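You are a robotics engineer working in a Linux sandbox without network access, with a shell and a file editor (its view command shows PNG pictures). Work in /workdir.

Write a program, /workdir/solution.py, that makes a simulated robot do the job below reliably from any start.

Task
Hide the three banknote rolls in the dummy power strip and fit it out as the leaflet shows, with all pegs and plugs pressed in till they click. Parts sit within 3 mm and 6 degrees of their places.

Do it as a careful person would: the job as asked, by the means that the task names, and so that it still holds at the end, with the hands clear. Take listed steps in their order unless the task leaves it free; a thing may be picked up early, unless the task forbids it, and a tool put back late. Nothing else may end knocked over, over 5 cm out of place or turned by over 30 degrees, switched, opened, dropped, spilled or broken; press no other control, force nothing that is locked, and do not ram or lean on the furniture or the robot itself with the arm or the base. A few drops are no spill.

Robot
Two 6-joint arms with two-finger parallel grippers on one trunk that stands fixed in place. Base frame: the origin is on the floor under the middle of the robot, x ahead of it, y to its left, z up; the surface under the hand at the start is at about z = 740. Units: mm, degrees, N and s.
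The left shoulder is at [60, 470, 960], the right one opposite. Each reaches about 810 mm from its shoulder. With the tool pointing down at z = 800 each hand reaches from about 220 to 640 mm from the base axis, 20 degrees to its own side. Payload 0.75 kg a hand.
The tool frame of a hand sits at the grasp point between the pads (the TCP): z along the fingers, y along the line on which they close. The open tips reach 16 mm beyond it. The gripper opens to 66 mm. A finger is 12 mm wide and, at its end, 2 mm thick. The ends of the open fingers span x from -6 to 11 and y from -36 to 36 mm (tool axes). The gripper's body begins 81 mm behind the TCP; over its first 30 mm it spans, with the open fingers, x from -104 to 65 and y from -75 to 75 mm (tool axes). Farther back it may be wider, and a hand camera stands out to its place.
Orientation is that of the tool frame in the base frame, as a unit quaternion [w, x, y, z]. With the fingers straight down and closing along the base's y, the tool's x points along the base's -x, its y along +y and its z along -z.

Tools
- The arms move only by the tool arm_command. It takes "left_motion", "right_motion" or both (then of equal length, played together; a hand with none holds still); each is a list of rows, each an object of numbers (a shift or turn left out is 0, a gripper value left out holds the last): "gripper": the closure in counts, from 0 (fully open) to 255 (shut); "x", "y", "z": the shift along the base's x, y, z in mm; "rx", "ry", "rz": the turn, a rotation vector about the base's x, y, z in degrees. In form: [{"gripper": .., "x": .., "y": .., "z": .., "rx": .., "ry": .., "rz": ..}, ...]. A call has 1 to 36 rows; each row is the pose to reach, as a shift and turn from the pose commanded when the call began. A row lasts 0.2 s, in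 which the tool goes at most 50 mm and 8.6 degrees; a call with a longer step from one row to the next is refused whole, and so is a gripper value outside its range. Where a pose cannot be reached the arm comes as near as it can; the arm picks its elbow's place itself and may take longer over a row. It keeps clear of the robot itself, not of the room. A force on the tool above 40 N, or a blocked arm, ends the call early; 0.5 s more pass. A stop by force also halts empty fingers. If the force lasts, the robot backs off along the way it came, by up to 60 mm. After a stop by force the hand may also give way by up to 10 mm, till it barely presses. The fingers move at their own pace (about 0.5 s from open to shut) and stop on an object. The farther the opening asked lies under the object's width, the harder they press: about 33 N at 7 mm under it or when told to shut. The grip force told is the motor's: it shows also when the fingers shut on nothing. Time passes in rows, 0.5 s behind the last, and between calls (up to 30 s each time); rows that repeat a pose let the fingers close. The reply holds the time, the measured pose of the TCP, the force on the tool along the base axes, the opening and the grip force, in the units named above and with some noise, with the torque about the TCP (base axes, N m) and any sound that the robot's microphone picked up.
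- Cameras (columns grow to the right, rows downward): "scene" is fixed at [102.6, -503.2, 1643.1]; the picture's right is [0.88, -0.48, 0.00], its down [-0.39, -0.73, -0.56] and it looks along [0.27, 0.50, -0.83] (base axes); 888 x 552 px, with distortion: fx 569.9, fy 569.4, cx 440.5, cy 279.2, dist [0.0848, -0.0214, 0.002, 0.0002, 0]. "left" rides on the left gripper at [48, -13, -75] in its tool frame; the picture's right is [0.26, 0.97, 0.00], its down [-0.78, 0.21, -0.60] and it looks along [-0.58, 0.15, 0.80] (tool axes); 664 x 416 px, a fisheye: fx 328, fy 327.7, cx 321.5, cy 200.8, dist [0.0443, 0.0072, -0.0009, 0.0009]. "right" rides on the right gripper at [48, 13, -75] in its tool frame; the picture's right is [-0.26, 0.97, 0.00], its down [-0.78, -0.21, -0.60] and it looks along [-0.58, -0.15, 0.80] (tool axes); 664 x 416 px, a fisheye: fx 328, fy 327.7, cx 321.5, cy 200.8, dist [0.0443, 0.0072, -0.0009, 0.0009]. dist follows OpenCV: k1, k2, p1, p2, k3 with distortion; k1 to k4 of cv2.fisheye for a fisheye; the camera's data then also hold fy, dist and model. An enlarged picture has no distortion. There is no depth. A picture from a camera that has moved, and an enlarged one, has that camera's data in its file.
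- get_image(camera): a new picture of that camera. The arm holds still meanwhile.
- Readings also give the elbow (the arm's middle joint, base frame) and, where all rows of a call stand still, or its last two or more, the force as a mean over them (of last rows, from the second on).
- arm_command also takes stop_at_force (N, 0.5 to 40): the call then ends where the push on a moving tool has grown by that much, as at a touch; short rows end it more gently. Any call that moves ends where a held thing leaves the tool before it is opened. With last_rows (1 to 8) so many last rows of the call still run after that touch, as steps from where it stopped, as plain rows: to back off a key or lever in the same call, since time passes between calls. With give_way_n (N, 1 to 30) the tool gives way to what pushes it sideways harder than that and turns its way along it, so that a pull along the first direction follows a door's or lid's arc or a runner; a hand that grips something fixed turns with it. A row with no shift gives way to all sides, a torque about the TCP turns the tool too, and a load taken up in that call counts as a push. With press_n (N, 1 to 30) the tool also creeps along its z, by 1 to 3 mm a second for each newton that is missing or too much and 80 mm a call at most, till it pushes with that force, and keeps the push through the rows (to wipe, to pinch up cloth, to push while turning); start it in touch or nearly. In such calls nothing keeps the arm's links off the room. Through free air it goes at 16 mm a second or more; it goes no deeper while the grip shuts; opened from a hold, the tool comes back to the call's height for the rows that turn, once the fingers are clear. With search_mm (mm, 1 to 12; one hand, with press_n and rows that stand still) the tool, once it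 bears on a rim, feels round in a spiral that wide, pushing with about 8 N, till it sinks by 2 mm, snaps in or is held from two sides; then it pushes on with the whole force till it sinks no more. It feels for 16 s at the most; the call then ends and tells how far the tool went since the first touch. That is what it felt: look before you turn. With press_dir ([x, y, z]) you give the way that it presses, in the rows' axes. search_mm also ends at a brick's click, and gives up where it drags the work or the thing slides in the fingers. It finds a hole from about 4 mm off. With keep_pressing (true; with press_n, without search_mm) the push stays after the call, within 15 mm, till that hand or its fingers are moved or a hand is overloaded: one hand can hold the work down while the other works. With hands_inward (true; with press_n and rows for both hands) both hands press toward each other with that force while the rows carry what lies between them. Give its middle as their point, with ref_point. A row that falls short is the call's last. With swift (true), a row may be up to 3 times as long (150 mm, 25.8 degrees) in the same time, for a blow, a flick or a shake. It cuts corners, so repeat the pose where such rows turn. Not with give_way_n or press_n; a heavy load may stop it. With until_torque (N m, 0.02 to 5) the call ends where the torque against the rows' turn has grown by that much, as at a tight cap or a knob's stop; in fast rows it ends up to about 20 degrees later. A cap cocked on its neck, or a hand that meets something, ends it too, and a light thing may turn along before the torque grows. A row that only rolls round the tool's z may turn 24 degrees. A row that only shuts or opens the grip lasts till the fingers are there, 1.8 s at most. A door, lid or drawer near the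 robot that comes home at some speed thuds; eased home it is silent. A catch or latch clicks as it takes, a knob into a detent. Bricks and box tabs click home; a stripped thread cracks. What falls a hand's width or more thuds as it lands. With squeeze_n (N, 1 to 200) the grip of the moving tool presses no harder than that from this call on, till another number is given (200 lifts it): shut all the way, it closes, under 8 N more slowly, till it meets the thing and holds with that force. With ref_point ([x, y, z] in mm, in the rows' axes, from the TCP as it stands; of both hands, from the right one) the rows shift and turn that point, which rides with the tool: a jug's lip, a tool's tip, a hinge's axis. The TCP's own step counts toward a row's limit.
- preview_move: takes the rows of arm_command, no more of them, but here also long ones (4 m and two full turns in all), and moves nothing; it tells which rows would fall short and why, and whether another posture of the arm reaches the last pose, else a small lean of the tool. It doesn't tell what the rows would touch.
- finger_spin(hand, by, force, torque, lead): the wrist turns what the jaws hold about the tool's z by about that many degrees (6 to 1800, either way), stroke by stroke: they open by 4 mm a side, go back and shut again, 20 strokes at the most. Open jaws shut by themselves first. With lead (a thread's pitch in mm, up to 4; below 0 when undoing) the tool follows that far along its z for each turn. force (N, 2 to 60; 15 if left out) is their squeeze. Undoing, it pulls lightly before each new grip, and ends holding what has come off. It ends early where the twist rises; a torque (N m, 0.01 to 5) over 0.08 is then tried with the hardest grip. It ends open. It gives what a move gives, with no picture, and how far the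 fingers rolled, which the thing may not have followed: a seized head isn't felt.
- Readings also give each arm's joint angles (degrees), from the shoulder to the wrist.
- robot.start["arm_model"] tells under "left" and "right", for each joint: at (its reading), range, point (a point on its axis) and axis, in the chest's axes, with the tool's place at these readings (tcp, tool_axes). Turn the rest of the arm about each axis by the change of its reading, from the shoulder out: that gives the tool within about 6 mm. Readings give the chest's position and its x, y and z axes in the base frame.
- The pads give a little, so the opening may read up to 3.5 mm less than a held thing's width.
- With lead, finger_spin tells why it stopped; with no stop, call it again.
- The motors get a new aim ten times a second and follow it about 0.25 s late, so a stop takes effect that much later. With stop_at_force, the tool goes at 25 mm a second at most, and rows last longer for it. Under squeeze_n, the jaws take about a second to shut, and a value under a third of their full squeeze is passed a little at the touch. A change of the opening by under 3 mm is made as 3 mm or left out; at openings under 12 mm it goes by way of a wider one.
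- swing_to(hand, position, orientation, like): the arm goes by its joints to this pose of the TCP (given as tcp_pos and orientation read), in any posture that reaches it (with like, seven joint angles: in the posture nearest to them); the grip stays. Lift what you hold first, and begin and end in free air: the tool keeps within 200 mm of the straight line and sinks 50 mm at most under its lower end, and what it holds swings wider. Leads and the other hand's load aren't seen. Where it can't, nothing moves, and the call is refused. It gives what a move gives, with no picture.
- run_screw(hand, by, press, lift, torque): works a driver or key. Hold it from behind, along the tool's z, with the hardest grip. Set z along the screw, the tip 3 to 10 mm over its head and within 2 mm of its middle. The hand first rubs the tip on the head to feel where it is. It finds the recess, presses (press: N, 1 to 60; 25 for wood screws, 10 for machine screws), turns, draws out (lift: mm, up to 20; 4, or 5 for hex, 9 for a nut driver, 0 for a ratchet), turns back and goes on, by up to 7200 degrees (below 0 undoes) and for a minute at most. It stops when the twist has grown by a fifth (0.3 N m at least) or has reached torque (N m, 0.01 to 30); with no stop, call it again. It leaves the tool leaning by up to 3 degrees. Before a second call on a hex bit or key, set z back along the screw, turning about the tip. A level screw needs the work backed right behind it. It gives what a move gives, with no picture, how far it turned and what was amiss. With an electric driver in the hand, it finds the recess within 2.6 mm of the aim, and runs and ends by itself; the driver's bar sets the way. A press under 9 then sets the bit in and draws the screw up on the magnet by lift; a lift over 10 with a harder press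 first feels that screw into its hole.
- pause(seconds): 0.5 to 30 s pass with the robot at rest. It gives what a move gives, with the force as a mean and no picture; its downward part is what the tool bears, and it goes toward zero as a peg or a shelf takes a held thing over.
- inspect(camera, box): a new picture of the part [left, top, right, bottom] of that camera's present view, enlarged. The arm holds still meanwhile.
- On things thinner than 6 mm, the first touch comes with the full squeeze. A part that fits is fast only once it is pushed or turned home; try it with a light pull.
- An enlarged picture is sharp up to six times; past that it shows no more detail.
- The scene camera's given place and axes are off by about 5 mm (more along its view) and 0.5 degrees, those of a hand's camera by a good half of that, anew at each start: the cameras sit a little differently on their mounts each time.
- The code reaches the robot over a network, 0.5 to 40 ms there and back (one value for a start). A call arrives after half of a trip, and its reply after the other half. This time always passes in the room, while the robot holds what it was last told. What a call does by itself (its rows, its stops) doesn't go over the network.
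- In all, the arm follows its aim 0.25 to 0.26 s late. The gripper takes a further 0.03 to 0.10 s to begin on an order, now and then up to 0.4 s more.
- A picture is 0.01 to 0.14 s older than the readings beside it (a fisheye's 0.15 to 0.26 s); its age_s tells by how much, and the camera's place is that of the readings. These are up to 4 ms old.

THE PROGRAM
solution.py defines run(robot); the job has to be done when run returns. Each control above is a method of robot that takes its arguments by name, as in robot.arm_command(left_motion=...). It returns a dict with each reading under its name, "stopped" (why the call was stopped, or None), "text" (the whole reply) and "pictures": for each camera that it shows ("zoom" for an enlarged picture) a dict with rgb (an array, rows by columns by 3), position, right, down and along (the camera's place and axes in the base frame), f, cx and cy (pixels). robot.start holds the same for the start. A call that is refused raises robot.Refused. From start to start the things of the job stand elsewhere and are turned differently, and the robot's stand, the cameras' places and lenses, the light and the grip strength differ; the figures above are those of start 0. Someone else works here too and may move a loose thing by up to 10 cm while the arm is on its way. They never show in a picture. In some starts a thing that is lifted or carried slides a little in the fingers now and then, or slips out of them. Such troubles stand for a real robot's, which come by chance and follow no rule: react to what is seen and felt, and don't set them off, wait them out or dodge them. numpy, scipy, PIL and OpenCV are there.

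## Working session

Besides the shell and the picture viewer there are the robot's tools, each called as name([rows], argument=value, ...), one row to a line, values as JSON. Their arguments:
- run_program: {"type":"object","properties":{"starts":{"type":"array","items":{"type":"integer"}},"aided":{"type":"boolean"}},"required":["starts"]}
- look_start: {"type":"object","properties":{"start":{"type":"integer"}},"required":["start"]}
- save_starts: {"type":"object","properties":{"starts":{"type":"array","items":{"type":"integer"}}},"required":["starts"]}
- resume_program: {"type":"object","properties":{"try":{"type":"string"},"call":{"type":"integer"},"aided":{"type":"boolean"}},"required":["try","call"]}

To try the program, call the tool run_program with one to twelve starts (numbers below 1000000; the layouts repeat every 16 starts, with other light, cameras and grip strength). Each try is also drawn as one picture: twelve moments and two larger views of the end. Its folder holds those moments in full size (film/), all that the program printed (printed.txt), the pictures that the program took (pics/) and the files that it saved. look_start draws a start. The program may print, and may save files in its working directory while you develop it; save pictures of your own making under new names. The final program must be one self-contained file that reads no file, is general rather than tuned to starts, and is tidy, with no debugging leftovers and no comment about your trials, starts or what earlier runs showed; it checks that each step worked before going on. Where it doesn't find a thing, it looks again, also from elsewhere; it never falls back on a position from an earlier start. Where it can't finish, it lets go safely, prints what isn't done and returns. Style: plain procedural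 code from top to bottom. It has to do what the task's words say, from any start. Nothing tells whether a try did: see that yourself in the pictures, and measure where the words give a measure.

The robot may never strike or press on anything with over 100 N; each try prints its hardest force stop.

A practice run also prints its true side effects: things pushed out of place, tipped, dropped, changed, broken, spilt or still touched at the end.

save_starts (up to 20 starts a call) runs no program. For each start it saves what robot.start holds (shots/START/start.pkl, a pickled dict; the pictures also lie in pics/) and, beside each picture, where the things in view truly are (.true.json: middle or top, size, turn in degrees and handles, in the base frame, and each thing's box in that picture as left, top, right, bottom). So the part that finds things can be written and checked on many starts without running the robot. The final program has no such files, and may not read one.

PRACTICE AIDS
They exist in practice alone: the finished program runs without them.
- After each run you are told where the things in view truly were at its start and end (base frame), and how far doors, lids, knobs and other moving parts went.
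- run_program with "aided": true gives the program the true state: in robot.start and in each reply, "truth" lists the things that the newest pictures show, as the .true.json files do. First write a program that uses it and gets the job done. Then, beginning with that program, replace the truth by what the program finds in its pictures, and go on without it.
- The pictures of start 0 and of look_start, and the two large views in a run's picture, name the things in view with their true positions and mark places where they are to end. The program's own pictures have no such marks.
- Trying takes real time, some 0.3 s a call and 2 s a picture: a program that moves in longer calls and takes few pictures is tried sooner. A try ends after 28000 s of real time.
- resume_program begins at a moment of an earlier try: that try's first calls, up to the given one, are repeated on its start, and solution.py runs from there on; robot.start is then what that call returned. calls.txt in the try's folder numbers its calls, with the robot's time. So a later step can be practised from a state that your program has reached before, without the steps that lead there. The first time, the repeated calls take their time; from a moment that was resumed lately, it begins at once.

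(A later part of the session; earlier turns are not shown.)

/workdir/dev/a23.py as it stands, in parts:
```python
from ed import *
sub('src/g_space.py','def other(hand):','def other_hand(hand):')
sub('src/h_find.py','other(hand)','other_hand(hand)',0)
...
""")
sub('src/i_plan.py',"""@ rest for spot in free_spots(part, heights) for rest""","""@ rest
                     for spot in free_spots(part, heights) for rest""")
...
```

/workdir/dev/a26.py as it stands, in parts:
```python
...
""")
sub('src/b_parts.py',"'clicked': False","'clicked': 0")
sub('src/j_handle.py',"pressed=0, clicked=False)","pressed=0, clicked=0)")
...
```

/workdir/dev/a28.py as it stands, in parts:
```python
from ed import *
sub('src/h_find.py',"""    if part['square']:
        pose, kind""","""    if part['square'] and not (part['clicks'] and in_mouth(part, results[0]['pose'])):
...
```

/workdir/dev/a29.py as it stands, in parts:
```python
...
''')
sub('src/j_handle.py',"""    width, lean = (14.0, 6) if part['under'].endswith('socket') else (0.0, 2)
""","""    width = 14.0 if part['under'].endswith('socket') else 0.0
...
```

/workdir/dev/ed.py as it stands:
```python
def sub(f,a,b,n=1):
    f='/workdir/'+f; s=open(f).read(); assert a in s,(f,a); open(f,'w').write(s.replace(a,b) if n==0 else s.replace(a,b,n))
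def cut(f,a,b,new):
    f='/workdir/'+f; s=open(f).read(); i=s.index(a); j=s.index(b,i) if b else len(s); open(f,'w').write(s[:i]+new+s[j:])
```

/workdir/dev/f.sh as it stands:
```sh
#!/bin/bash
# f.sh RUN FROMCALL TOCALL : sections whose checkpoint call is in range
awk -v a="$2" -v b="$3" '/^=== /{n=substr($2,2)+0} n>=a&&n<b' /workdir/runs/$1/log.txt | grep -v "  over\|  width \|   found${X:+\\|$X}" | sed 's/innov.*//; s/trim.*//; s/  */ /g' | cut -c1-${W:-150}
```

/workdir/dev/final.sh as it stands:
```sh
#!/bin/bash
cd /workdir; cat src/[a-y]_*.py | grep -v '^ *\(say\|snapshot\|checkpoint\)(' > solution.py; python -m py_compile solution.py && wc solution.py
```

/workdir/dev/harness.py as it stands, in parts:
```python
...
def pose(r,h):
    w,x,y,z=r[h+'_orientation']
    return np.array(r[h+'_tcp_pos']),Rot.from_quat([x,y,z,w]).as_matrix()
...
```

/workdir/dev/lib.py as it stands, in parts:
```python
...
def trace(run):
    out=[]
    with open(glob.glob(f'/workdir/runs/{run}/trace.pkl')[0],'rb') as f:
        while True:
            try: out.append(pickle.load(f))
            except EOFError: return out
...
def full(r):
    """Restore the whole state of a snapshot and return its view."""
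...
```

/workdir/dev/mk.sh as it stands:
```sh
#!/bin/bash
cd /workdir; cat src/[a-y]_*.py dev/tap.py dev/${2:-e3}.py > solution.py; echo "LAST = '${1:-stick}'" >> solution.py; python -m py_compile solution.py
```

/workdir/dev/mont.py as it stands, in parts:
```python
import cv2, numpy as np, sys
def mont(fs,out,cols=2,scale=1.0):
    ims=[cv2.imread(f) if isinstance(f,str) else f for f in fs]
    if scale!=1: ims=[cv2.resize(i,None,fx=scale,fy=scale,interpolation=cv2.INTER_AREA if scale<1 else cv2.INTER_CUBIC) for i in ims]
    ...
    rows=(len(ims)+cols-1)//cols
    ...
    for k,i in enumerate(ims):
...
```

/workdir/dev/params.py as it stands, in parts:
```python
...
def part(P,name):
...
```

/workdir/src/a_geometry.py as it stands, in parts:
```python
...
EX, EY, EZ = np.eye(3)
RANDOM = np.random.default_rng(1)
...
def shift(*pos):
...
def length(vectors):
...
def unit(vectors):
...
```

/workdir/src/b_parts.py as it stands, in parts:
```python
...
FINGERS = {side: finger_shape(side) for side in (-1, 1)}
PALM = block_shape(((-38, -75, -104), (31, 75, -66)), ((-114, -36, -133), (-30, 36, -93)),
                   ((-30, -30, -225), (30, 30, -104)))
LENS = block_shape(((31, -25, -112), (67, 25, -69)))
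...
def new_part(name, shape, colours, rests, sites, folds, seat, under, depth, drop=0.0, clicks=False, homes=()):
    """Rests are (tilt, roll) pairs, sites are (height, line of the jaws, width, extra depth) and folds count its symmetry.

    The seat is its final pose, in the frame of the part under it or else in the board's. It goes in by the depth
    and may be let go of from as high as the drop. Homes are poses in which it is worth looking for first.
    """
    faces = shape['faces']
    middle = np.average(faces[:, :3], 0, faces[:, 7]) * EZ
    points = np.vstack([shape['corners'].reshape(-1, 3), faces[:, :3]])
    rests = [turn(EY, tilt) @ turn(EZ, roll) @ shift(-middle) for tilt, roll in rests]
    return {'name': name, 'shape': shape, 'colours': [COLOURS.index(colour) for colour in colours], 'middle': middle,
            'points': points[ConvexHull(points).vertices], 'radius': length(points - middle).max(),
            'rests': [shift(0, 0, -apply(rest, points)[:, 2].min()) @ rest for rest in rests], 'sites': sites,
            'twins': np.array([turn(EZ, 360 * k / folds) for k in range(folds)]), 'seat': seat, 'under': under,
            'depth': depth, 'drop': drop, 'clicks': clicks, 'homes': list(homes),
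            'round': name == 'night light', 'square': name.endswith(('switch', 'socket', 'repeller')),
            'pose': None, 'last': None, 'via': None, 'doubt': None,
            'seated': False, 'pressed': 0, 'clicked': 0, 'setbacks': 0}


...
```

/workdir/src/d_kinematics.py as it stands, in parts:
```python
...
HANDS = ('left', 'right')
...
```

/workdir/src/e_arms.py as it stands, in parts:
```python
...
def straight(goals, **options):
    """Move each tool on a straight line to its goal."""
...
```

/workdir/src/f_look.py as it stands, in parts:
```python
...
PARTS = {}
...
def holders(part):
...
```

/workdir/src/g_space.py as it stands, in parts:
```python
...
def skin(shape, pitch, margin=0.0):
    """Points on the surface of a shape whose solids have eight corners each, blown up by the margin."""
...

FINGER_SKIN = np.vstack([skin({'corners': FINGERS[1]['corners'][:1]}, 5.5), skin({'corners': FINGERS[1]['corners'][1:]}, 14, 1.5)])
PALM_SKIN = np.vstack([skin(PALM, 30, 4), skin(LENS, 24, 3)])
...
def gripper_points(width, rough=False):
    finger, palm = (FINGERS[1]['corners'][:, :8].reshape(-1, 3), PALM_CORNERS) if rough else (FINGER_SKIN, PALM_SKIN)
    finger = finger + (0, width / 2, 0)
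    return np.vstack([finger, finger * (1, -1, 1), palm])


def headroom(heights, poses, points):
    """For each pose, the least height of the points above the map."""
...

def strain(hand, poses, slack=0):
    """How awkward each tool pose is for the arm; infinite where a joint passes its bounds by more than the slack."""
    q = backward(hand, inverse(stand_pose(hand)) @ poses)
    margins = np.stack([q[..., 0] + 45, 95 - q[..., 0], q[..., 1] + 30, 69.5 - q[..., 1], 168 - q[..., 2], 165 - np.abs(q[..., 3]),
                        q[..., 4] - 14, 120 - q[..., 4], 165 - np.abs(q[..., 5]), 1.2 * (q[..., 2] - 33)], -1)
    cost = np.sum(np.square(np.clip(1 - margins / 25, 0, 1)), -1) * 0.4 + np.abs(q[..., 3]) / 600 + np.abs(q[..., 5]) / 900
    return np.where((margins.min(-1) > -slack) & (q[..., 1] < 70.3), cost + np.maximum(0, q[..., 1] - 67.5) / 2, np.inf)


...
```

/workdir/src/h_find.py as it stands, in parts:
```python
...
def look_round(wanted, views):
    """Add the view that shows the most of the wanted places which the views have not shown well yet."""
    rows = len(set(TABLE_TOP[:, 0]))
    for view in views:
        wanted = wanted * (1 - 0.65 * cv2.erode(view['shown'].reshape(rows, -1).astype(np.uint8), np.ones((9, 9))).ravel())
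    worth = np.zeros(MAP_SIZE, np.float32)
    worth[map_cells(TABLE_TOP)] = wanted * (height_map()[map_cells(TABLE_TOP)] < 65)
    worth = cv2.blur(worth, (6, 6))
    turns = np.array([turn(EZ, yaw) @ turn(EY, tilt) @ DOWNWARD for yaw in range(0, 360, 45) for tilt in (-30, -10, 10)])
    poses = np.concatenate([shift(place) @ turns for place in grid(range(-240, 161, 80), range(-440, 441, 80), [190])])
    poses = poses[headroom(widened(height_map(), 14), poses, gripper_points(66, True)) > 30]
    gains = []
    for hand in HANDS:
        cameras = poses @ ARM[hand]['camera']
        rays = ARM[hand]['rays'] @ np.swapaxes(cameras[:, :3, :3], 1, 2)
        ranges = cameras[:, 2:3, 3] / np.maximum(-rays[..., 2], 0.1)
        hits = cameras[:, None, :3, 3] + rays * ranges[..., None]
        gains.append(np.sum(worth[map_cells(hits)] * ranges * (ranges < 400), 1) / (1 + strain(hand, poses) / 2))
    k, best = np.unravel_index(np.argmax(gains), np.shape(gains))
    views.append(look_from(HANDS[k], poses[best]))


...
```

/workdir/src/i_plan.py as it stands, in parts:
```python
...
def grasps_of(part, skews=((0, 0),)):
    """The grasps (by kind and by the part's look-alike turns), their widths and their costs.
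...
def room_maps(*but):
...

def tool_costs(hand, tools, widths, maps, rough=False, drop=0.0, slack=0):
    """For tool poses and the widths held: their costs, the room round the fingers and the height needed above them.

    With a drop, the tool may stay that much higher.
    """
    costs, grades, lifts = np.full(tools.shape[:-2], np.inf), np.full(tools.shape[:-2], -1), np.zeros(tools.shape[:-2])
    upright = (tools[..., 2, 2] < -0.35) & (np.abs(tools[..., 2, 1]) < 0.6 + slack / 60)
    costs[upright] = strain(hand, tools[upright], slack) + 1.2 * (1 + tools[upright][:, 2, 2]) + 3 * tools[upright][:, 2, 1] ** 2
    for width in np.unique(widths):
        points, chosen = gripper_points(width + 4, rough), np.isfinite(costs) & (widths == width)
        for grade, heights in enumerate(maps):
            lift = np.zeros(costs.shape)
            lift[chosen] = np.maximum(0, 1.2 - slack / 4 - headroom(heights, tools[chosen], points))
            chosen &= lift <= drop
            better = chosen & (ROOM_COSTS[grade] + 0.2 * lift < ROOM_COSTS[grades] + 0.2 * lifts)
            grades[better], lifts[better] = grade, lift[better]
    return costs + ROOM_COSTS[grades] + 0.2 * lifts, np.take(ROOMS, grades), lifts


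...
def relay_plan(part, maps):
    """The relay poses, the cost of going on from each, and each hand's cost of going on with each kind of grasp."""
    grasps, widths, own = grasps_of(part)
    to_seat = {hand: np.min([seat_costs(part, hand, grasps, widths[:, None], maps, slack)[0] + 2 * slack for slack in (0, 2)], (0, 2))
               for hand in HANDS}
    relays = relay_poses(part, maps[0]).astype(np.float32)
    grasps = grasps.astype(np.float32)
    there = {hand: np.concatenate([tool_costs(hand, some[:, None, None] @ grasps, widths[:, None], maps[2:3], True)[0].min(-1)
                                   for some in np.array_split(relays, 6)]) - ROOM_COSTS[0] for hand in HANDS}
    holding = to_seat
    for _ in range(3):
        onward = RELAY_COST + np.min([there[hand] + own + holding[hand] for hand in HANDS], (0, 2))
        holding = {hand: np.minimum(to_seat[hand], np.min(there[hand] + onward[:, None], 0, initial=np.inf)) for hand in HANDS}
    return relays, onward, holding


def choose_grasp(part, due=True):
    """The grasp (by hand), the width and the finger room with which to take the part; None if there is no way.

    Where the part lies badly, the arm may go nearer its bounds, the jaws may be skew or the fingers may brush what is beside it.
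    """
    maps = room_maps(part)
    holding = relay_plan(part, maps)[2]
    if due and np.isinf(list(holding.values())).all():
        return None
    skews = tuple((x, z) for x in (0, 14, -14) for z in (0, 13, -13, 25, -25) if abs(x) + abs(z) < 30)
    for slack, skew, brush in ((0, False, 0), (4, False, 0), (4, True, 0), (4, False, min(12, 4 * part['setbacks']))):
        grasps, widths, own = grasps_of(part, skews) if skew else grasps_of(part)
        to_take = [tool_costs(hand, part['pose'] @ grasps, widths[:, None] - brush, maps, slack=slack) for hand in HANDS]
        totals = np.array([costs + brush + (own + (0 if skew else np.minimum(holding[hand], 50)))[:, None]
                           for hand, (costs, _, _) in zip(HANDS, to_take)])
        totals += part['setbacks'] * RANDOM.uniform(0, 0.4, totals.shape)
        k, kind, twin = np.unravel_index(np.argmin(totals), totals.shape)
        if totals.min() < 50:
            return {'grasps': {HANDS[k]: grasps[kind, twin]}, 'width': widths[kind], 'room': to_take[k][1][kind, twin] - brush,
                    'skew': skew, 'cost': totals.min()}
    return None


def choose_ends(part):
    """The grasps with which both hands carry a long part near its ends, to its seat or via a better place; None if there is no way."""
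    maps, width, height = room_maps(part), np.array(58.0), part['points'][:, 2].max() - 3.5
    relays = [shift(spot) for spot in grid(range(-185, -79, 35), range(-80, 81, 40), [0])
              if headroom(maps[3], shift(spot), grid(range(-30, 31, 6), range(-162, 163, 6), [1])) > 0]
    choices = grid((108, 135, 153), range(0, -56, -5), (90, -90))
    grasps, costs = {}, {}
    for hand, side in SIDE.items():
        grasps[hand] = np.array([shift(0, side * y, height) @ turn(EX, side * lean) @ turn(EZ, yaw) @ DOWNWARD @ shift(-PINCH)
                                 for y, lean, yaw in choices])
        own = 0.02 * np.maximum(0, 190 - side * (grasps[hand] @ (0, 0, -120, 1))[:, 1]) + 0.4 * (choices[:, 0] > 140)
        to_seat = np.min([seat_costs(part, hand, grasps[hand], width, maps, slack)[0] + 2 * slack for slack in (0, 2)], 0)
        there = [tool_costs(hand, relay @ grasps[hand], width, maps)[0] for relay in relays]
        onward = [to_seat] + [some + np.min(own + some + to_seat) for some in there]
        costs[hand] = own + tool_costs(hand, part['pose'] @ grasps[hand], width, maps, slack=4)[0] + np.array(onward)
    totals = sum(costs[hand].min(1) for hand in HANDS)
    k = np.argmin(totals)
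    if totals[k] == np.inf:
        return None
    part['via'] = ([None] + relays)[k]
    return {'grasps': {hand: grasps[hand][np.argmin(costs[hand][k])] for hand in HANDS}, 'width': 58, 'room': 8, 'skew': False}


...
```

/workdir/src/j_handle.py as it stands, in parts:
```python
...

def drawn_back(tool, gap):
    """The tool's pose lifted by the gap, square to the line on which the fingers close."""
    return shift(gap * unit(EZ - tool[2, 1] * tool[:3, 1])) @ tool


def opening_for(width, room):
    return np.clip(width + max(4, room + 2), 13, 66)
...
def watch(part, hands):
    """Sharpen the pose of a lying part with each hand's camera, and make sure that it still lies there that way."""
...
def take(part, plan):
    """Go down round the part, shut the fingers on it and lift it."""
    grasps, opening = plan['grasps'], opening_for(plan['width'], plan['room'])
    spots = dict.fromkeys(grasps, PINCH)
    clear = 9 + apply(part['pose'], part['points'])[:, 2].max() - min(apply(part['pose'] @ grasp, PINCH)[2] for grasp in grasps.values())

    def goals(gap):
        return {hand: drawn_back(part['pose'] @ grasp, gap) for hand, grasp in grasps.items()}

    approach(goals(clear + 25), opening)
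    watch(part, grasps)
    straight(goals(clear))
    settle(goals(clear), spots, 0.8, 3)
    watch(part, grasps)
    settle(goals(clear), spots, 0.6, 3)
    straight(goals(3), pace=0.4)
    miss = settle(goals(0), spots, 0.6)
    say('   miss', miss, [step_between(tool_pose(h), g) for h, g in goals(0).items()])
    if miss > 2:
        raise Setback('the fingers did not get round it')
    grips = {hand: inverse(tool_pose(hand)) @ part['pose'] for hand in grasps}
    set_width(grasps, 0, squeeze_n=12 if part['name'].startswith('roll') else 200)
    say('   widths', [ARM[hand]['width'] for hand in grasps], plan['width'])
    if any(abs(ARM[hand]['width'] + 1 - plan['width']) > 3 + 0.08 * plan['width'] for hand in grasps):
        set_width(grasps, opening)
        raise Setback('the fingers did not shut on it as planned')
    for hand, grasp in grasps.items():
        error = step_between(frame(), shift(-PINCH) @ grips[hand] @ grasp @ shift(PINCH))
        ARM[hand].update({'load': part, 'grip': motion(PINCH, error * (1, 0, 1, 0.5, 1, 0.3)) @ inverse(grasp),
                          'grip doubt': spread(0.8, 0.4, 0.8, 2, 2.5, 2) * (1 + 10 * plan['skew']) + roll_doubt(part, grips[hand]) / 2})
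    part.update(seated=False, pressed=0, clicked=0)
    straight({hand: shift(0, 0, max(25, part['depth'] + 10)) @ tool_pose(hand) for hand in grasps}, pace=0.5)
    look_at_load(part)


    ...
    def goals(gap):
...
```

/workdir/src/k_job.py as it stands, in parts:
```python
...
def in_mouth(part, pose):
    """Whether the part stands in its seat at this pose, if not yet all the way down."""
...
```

```bash
cd /workdir/dev; export OMP_NUM_THREADS=1; python - <<'EOF' && echo EDIT_OK
from ed import *
cut('src/g_space.py',"FINGER_SKIN = ","    finger = finger + (0, width / 2, 0)",'''# Points on a finger and on the rest of the gripper, in three grades of detail.
FINGER_END, FINGER_ROOT = ({'corners': corners} for corners in np.split(FINGERS[1]['corners'], [1]))
SKINS = {'rough': (FINGERS[1]['corners'][:, :8].reshape(-1, 3), np.vstack([skin(PALM, 200, 4), skin(LENS, 200, 3)])),
         'plain': (np.vstack([skin(FINGER_END, 5.5), skin(FINGER_ROOT, 14, 1.5)]), np.vstack([skin(PALM, 30, 4), skin(LENS, 24, 3)])),
         'fine': (np.vstack([skin(FINGER_END, 5.5), skin(FINGER_ROOT, 4)]), np.vstack([skin(PALM, 7), skin(LENS, 7)]))}


def gripper_points(width, detail='plain'):
    finger, palm = SKINS[detail]
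''')
DB='''def drawn_back(tool, gap):
    """The tool's pose lifted by the gap, square to the line on which the fingers close."""
    return shift(gap * unit(EZ - tool[2, 1] * tool[:3, 1])) @ tool


'''
sub('src/j_handle.py',DB,'')
sub('src/g_space.py','def strain(',DB+'''def way_is_free(heights, tool, width):
    """Whether the gripper passes even the thinnest things on its way down to this pose."""
    return headroom(heights, np.array([drawn_back(tool, gap) for gap in range(0, 40, 8)]), gripper_points(width, 'fine')).min() > -0.5


def strain(''')
sub('src/h_find.py','gripper_points(66, True)',"gripper_points(66, 'rough')")
sub('src/i_plan.py','maps, rough=False, drop',"maps, detail='plain', drop")
sub('src/i_plan.py','gripper_points(width + 4, rough)','gripper_points(width + 4, detail)')
sub('src/i_plan.py','maps[2:3], True)',"maps[2:3], 'rough')")
sub('src/i_plan.py','def choose_grasp(','''def retry_costs(part, tools):
    """For tool poses, the cost of being like one with which taking the part has failed; none is tried a third time."""
    failures = sum((length(tools[..., :3, 3] - tried[:3, 3]) < 8) & (np.sum(tools[..., :3, :3] * tried[:3, :3], (-1, -2)) > 2.93)
                   for tried in part['tried'])
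    return np.take([0, 1.5, np.inf], failures, mode='clip')


def choose_grasp(''')
cut('src/i_plan.py',"        to_take = [tool_costs(hand, part['pose'] @ grasps","    return None\n\n\ndef choose_ends",'''        tools = part['pose'] @ grasps
        to_take = [tool_costs(hand, tools, widths[:, None] - brush, maps, slack=slack) for hand in HANDS]
        totals = np.array([costs + brush + (own + (0 if skew else np.minimum(holding[hand], 50)))[:, None]
                           for hand, (costs, _, _) in zip(HANDS, to_take)])
        totals += retry_costs(part, tools) + part['setbacks'] * RANDOM.uniform(0, 0.4, totals.shape)
        for k, kind, twin in zip(*np.unravel_index(np.argsort(totals, None, kind='stable')[:500], totals.shape)):
            if totals[k, kind, twin] < 50 and way_is_free(maps[0], tools[kind, twin], widths[kind] + 4 - brush):
                return {'grasps': {HANDS[k]: grasps[kind, twin]}, 'width': widths[kind], 'room': to_take[k][1][kind, twin] - brush,
                        'skew': skew, 'cost': totals[k, kind, twin]}
''')
sub('src/i_plan.py',"""        costs[hand] = own + tool_costs(hand, part['pose'] @ grasps[hand], width, maps, slack=4)[0] + np.array(onward)
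""","""        tools = part['pose'] @ grasps[hand]
        costs[hand] = own + tool_costs(hand, tools, width, maps, slack=4)[0] + retry_costs(part, tools) + np.array(onward)
""")
sub('src/j_handle.py',"""    watch(part, grasps)
    straight(goals(clear))
""","""    watch(part, grasps)
    part['tried'] += goals(0).values()
    straight(goals(clear))
""")
sub('src/j_handle.py',"part.update(seated=False, pressed=0, clicked=0)","part.update(seated=False, pressed=0, clicked=0, tried=[])")
sub('src/b_parts.py',"'via': None, 'doubt': None,","'via': None, 'doubt': None, 'tried': [],")
EOF
cat > t26.py <<'EOF'
from lib import *
def say(*a): pass
real=way_is_free
runs=sys.argv[1:]
for run in runs:
    T=trace(run); seen=set(); n=0
    for i,r in enumerate(T):
        if r['tag']!='watch' or i==0 or T[i-1]['tag']=='watch' or T[i-1]['tag']=='load': continue
        full(r); part=PARTS[r['name']]
        if not part['sites'] or part['pose'] is None or in_mouth(part,part['pose']) or holders(part): continue
        part['setbacks']=0; res=[]
        for f in (lambda *a: True, real):
            way_is_free=f; t=time.time(); p=choose_grasp(part); res.append((p,time.time()-t)); 
            if p is None: break
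            (h,g),=p['grasps'].items()
            if f is not real and real(room_maps(part)[0],part['pose']@g,p['width']+4): break
        n+=1
        if len(res)>1:
            print(run,r['call'],part['name'],*[None if p is None else (round(float(p['cost']),2),int(p['room']),int(p['width']),p['skew'],round(t,1)) for p,t in res],flush=True)
    print(run,'takes',n,flush=True)
EOF
nproc; ls -d ../runs/0{2[7-9],3,4}*/trace.pkl | wc -l; timeout 500 python t26.py 041_start114
```

```text
EDIT_OK
1
50
041_start114 takes 31
```

```bash
cd /workdir/dev; export OMP_NUM_THREADS=1; cat > t27.py <<'EOF'
from lib import *
def say(*a): pass
T=trace('041_start114')
for r in T:
    if 511<=r['call']<=535:
        full(r); part=PARTS['left peg']; part['setbacks']=0
        p=choose_grasp(part)
        if p is None: print(r['call'],r['tag'],None); continue
        (h,g),=p['grasps'].items(); t=part['pose']@g; H=room_maps(part)[0]
        print(r['call'],r['tag'],round(p['cost'],2),p['room'],p['width'],t[:3,2],t[:3,3],[round(float(headroom(H,t,gripper_points(p['width']+4,d))),1) for d in ('plain','fine')], PARTS['stick']['pose'] is not None)
EOF
python t27.py
```

```text
514 at 5.57 0 6 [ 0.1   0.29 -0.95] [-201.68 -317.42   20.7 ] [1.8, 1.8] True
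516 watch 3.39 0 21 [ 0.08 -0.34 -0.94] [-202.99 -289.85   21.92] [2.6, 2.6] True
521 watch 3.39 0 21 [ 0.08 -0.33 -0.94] [-203.   -289.8    21.98] [2.6, 2.6] True
529 at 3.39 0 21 [ 0.08 -0.33 -0.94] [-203.   -289.8    21.98] [2.6, 2.6] True
532 watch 3.38 0 21 [ 0.08 -0.33 -0.94] [-203.06 -289.78   21.85] [2.5, 2.5] True
```

```bash
cd /workdir/dev; export OMP_NUM_THREADS=1; cat > t27.py <<'EOF'
from lib import *
def say(*a): pass
T=trace('041_start114')
real=way_is_free
for r in T:
    if 511<=r['call']<=610 and r['tag']=='at':
        full(r); part=PARTS['left peg']
        grasps,widths,own=grasps_of(part); tools=part['pose']@grasps; maps=room_maps(part); H=maps[0]
        c,rooms,_=tool_costs('right',tools,widths[:,None],maps)
        ok=np.argwhere(np.isfinite(c))
        print(r['call'],len(ok),[(tools[a,b][:3,2].round(2).tolist(),int(widths[a]),real(H,tools[a,b],widths[a]+4)) for a,b in ok][:12])
EOF
python t27.py
```

```text
514 0 []
529 2 [([-0.17, 0.69, -0.71], 6, np.False_), ([-0.14, 0.56, -0.82], 6, np.False_)]
545 1 [([-0.14, 0.56, -0.82], 6, np.False_)]
560 1 [([-0.14, 0.56, -0.82], 6, np.False_)]
575 1 [([-0.14, 0.56, -0.82], 6, np.False_)]
590 1 [([-0.14, 0.56, -0.82], 6, np.False_)]
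604 1 [([-0.14, 0.56, -0.82], 6, np.False_)]
606 1 [([-0.14, 0.56, -0.82], 6, np.False_)]
```

```bash
cd /workdir/dev; export OMP_NUM_THREADS=1; R=$(ls -d ../runs/0{2[7-9],3}*/trace.pkl | xargs -n1 dirname | xargs -n1 basename | grep -v from | tail -40); echo $R; timeout 560 python t26.py $R 2>&1 | tail -80
```

```text
028_start12 028_start13 028_start14 028_start15 028_start5 028_start6 028_start7 028_start8 028_start9 029_start16 029_start17 029_start18 029_start19 029_start20 029_start21 029_start22 029_start24 029_start25 029_start26 029_start29 029_start30 030_start23 030_start27 030_start28 030_start31 030_start33 030_start46 031_start33 033_start9 034_start9 035_start9 036_start9 037_start9 038_start9 039_start104 039_start105 039_start12 039_start14 039_start25 039_start8
028_start12 takes 19
028_start13 takes 4
028_start14 takes 39
028_start15 takes 22
028_start5 takes 26
028_start6 takes 24
028_start7 takes 24
028_start8 takes 25
028_start9 takes 26
029_start16 takes 21
029_start17 takes 23
029_start18 takes 19
029_start19 takes 24
029_start20 takes 21
029_start21 takes 26
029_start22 takes 23
029_start24 takes 19
029_start25 takes 23
029_start26 takes 26
029_start29 takes 21
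029_start30 takes 7
030_start23 takes 29
030_start27 takes 28
030_start28 takes 32
030_start31 takes 32
030_start33 takes 80
030_start46 takes 28
031_start33 takes 2
033_start9 takes 4
034_start9 takes 1
035_start9 takes 2
036_start9 takes 1
037_start9 takes 1
038_start9 takes 3
039_start104 takes 20
039_start105 takes 32
039_start12 takes 21
039_start14 takes 23
039_start25 takes 23
```

```bash
cd /workdir; dev/mk.sh resume e9 && tail -1 solution.py
```

```text
LAST = 'resume'
```

resume_program(try="041_start114", call=511, aided=true)

```text
start 114: the program ran to its end; ended at 1742 s after 525 calls; force stops 0; side effects: none; picture: runs/042_start114/film.png
truly, at the start (base frame, mm): blue banknote roll middle [518.0, 345.0, 759.0], turned 0.0 degrees; blue banknote roll middle [458.0, 345.0, 759.0], turned 0.0 degrees; blue banknote roll middle [398.0, 345.0, 759.0], turned 0.0 degrees; socket deck middle [385.0, 100.0, 756.0], turned -90.0 degrees; switch insert middle [287.0, 316.0, 762.0], turned -23.0 degrees; red socket insert middle [356.0, 505.0, 760.0], turned -85.0 degrees; yellow socket insert middle [547.0, 433.0, 760.0], turned 1.0 degrees; green socket insert middle [299.0, 423.0, 760.0], turned 151.0 degrees; blue socket insert middle [483.0, 496.0, 760.0], turned 155.0 degrees; face frame middle [293.0, 100.0, 754.0], turned -90.0 degrees; locking peg middle [320.0, -100.0, 757.0], turned -136.0 degrees; locking peg middle [276.0, -208.0, 757.0], turned -75.0 degrees; phone charger middle [492.0, -264.0, 761.0], turned 36.0 degrees; mains adaptor middle [357.0, -204.0, 764.0], turned 177.0 degrees; night light middle [463.0, -154.0, 768.0], turned -125.0 degrees; mosquito repeller middle [367.0, -312.0, 768.0], turned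 -87.0 degrees
truly, at the end (base frame, mm): socket deck middle [478.0, 99.0, 782.0], turned -90.0 degrees; switch insert middle [478.0, 207.0, 797.0], turned -90.0 degrees; red socket insert middle [478.0, 153.0, 795.0], turned -90.0 degrees; yellow socket insert middle [478.0, 99.0, 795.0], turned -90.0 degrees; green socket insert middle [478.0, 45.0, 795.0], turned -91.0 degrees; blue socket insert middle [477.0, -9.0, 795.0], turned -91.0 degrees; face frame middle [478.0, 99.0, 796.0], turned -90.0 degrees; locking peg middle [478.0, -49.0, 792.0], turned -119.0 degrees; locking peg middle [478.0, 247.0, 791.0], turned 88.0 degrees; phone charger middle [478.0, 153.0, 818.0], turned 90.0 degrees; mains adaptor middle [478.0, 100.0, 822.0], turned 90.0 degrees; night light middle [478.0, 45.0, 819.0], turned -91.0 degrees; mosquito repeller middle [477.0, -10.0, 813.0], turned -91.0 degrees; usb lamp middle [478.0, 153.0, 866.0], turned -91.0 degrees; dummy power strip middle [478.0, 99.0, 763.0], turned -90.0 degrees; brown parts board middle [403.0, 100.0, 761.0], turned -90.0 degrees
The rolls are hidden and the power strip is fitted out.
```

```bash
cd /workdir/dev; W=130 ./f.sh 042_start114 500 700 | grep "plan\|miss\|SET\|widths\|place\|peg [0-9]\|heard"; cd /workdir; dev/final.sh; python dev/unused.py | head -5; grep -n "say(\|snapshot(\|checkpoint(\|truth\|open(\|pickle" solution.py; cp solution.py old/final3.py; rm -rf old/src_final3; cp -r src old/src_final3; diff old/final2.py solution.py; awk 'length>135' solution.py | wc -l
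```

```text
left peg 0 839.3
 close left peg 0.95 0.99
 plan 3.41 0 21 [('right', ([ 0.08, -0.33, -0.94]))] [-202.54 -295.7 9.18]
 there left peg 0.98 0.93
 there left peg 0.98 0.9
 miss 0.27 [([ 0.16, 0.09, -0.61, 0.05, 0.18, 0.13])]
 widths [17.8] 21
 place False 8 0.0
left peg 1 903.7
 close left peg 0.89 0.99
 plan 1.37 8 18 [('left', ([ 0.21, 0.33, -0.92]))] [-161.47 9.13 9.21]
 there left peg 0.99 0.96
 there left peg 0.99 0.94
 miss 0.4 [([ 0.25, -0.21, -0.01, -0.35, -0.14, 0.18])]
 widths [16.4] 18
 place True 8 0.0
 #582 arm_command None ['heard: snap']
 there left peg 0.89 1.02
right peg 0 980.9
 close right peg 0.98 0.99
 plan 3.05 8 18 [('right', ([ 0., 0., -1.]))] [-151.98 -189.7 9.14]
 there right peg 0.99 0.93
 there right peg 0.99 0.98
 miss 0.82 [([-0.91, 0.04, 0.59, 0.4 , -0.54, 0.05])]
 widths [16.4] 18
 place False 8 0.0
right peg 1 1036.0
 close right peg 0.93 0.99
 plan 1.54 8 18 [('right', ([-0.56, 0.32, -0.77]))] [-185.57 -141.09 9.06]
 there right peg 0.96 0.97
 there right peg 0.98 0.93
 miss 0.21 [([-0.19, -0.04, 0.61, 0.29, -0.61, 0.25])]
 widths [16.4] 18
 place True 8 0.3
 #670 arm_command None ['heard: snap']
 there right peg 0.94 0.86
 check left peg 0.85 0.81
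 check right peg 0.96 0.93
 plan 2.95 8 36 [('right', ([-0.04, 0.06, -1. ]))] [ 7.26 -354.62 12.88]
 miss 0.59 [([ 0.6 , 0.01, -0.45, -0.1 , 0.28, -0.34])]
 widths [34.6] 36
 place False 8 0.0
 plan 1.26 8 36 [('left', ([-0.35, -0.6 , -0.72]))] [-195.93 -154.97 12.66]
 miss 0.33 [([-0.28, 0.22, -0.53, -0.66, -0.07, 0.06])]
 widths [35.0] 36
 place True 8 0.0
 #752 arm_command None ['heard: snap']
  2496  15994 122568 solution.py
unused top ['run']
undefined in goals {'part', 'grasps'}
undefined in goals {'tools', 'hand', 'top', 'best', 'part'}
undefined in gap {'part'}
['down', 'along', 'position', 'fy', 'cx', 'cy', 'fisheye', 'radial', 'arm_model', 'point', 'at', 'tcp', '_orientation', '_tcp_pos', 'wrench', '_ft_force', '_moment', 'x', 'y', 'z', 'rx', 'ry', 'rz', 'text', 'heard', 'snap', 'click', 'gripper', 'stopped', 'clip', 'stable', 'check', 'start', 'parking']
423c423
<             'pose': None, 'last': None, 'via': None, 'doubt': None,
---
>             'pose': None, 'last': None, 'via': None, 'doubt': None, 'tried': [],
1280,1282c1280,1284
< FINGER_SKIN = np.vstack([skin({'corners': FINGERS[1]['corners'][:1]}, 5.5), skin({'corners': FINGERS[1]['corners'][1:]}, 14, 1.5)])
< PALM_SKIN = np.vstack([skin(PALM, 30, 4), skin(LENS, 24, 3)])
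< PALM_CORNERS = np.vstack([skin(PALM, 200, 4), skin(LENS, 200, 3)])
---
> # Points on a finger and on the rest of the gripper, in three grades of detail.
> FINGER_END, FINGER_ROOT = ({'corners': corners} for corners in np.split(FINGERS[1]['corners'], [1]))
> SKINS = {'rough': (FINGERS[1]['corners'][:, :8].reshape(-1, 3), np.vstack([skin(PALM, 200, 4), skin(LENS, 200, 3)])),
>          'plain': (np.vstack([skin(FINGER_END, 5.5), skin(FINGER_ROOT, 14, 1.5)]), np.vstack([skin(PALM, 30, 4), skin(LENS, 24, 3)])),
>          'fine': (np.vstack([skin(FINGER_END, 5.5), skin(FINGER_ROOT, 4)]), np.vstack([skin(PALM, 7), skin(LENS, 7)]))}
1285,1286c1287,1288
< def gripper_points(width, rough=False):
<     finger, palm = (FINGERS[1]['corners'][:, :8].reshape(-1, 3), PALM_CORNERS) if rough else (FINGER_SKIN, PALM_SKIN)
---
> def gripper_points(width, detail='plain'):
>     finger, palm = SKINS[detail]
1297a1300,1309
> def drawn_back(tool, gap):
>     """The tool's pose lifted by the gap, square to the line on which the fingers close."""
>     return shift(gap * unit(EZ - tool[2, 1] * tool[:3, 1])) @ tool
> 
> 
> def way_is_free(heights, tool, width):
>     """Whether the gripper passes even the thinnest things on its way down to this pose."""
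>     return headroom(heights, np.array([drawn_back(tool, gap) for gap in range(0, 40, 8)]), gripper_points(width, 'fine')).min() > -0.5
> 
> 
1665c1677
<     poses = poses[headroom(widened(height_map(), 14), poses, gripper_points(66, True)) > 30]
---
>     poses = poses[headroom(widened(height_map(), 14), poses, gripper_points(66, 'rough')) > 30]
1790c1802
< def tool_costs(hand, tools, widths, maps, rough=False, drop=0.0, slack=0):
---
> def tool_costs(hand, tools, widths, maps, detail='plain', drop=0.0, slack=0):
1799c1811
<         points, chosen = gripper_points(width + 4, rough), np.isfinite(costs) & (widths == width)
---
>         points, chosen = gripper_points(width + 4, detail), np.isfinite(costs) & (widths == width)
1853c1865
<     there = {hand: np.concatenate([tool_costs(hand, some[:, None, None] @ grasps, widths[:, None], maps[2:3], True)[0].min(-1)
---
>     there = {hand: np.concatenate([tool_costs(hand, some[:, None, None] @ grasps, widths[:, None], maps[2:3], 'rough')[0].min(-1)
1861a1874,1880
> def retry_costs(part, tools):
>     """For tool poses, the cost of being like one with which taking the part has failed; none is tried a third time."""
>     failures = sum((length(tools[..., :3, 3] - tried[:3, 3]) < 8) & (np.sum(tools[..., :3, :3] * tried[:3, :3], (-1, -2)) > 2.93)
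>                    for tried in part['tried'])
>     return np.take([0, 1.5, np.inf], failures, mode='clip')
> 
> 
1874c1893,1894
<         to_take = [tool_costs(hand, part['pose'] @ grasps, widths[:, None] - brush, maps, slack=slack) for hand in HANDS]
---
>         tools = part['pose'] @ grasps
>         to_take = [tool_costs(hand, tools, widths[:, None] - brush, maps, slack=slack) for hand in HANDS]
1877,1881c1897,1901
<         totals += part['setbacks'] * RANDOM.uniform(0, 0.4, totals.shape)
<         k, kind, twin = np.unravel_index(np.argmin(totals), totals.shape)
<         if totals.min() < 50:
<             return {'grasps': {HANDS[k]: grasps[kind, twin]}, 'width': widths[kind], 'room': to_take[k][1][kind, twin] - brush,
<                     'skew': skew, 'cost': totals.min()}
---
>         totals += retry_costs(part, tools) + part['setbacks'] * RANDOM.uniform(0, 0.4, totals.shape)
>         for k, kind, twin in zip(*np.unravel_index(np.argsort(totals, None, kind='stable')[:500], totals.shape)):
>             if totals[k, kind, twin] < 50 and way_is_free(maps[0], tools[kind, twin], widths[kind] + 4 - brush):
>                 return {'grasps': {HANDS[k]: grasps[kind, twin]}, 'width': widths[kind], 'room': to_take[k][1][kind, twin] - brush,
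>                         'skew': skew, 'cost': totals[k, kind, twin]}
1899c1919,1920
<         costs[hand] = own + tool_costs(hand, part['pose'] @ grasps[hand], width, maps, slack=4)[0] + np.array(onward)
---
>         tools = part['pose'] @ grasps[hand]
>         costs[hand] = own + tool_costs(hand, tools, width, maps, slack=4)[0] + retry_costs(part, tools) + np.array(onward)
1971,1975d1991
< def drawn_back(tool, gap):
<     """The tool's pose lifted by the gap, square to the line on which the fingers close."""
<     return shift(gap * unit(EZ - tool[2, 1] * tool[:3, 1])) @ tool
< 
< 
2017a2034
>     part['tried'] += goals(0).values()
2035c2052
<     part.update(seated=False, pressed=0, clicked=0)
---
>     part.update(seated=False, pressed=0, clicked=0, tried=[])
5
```

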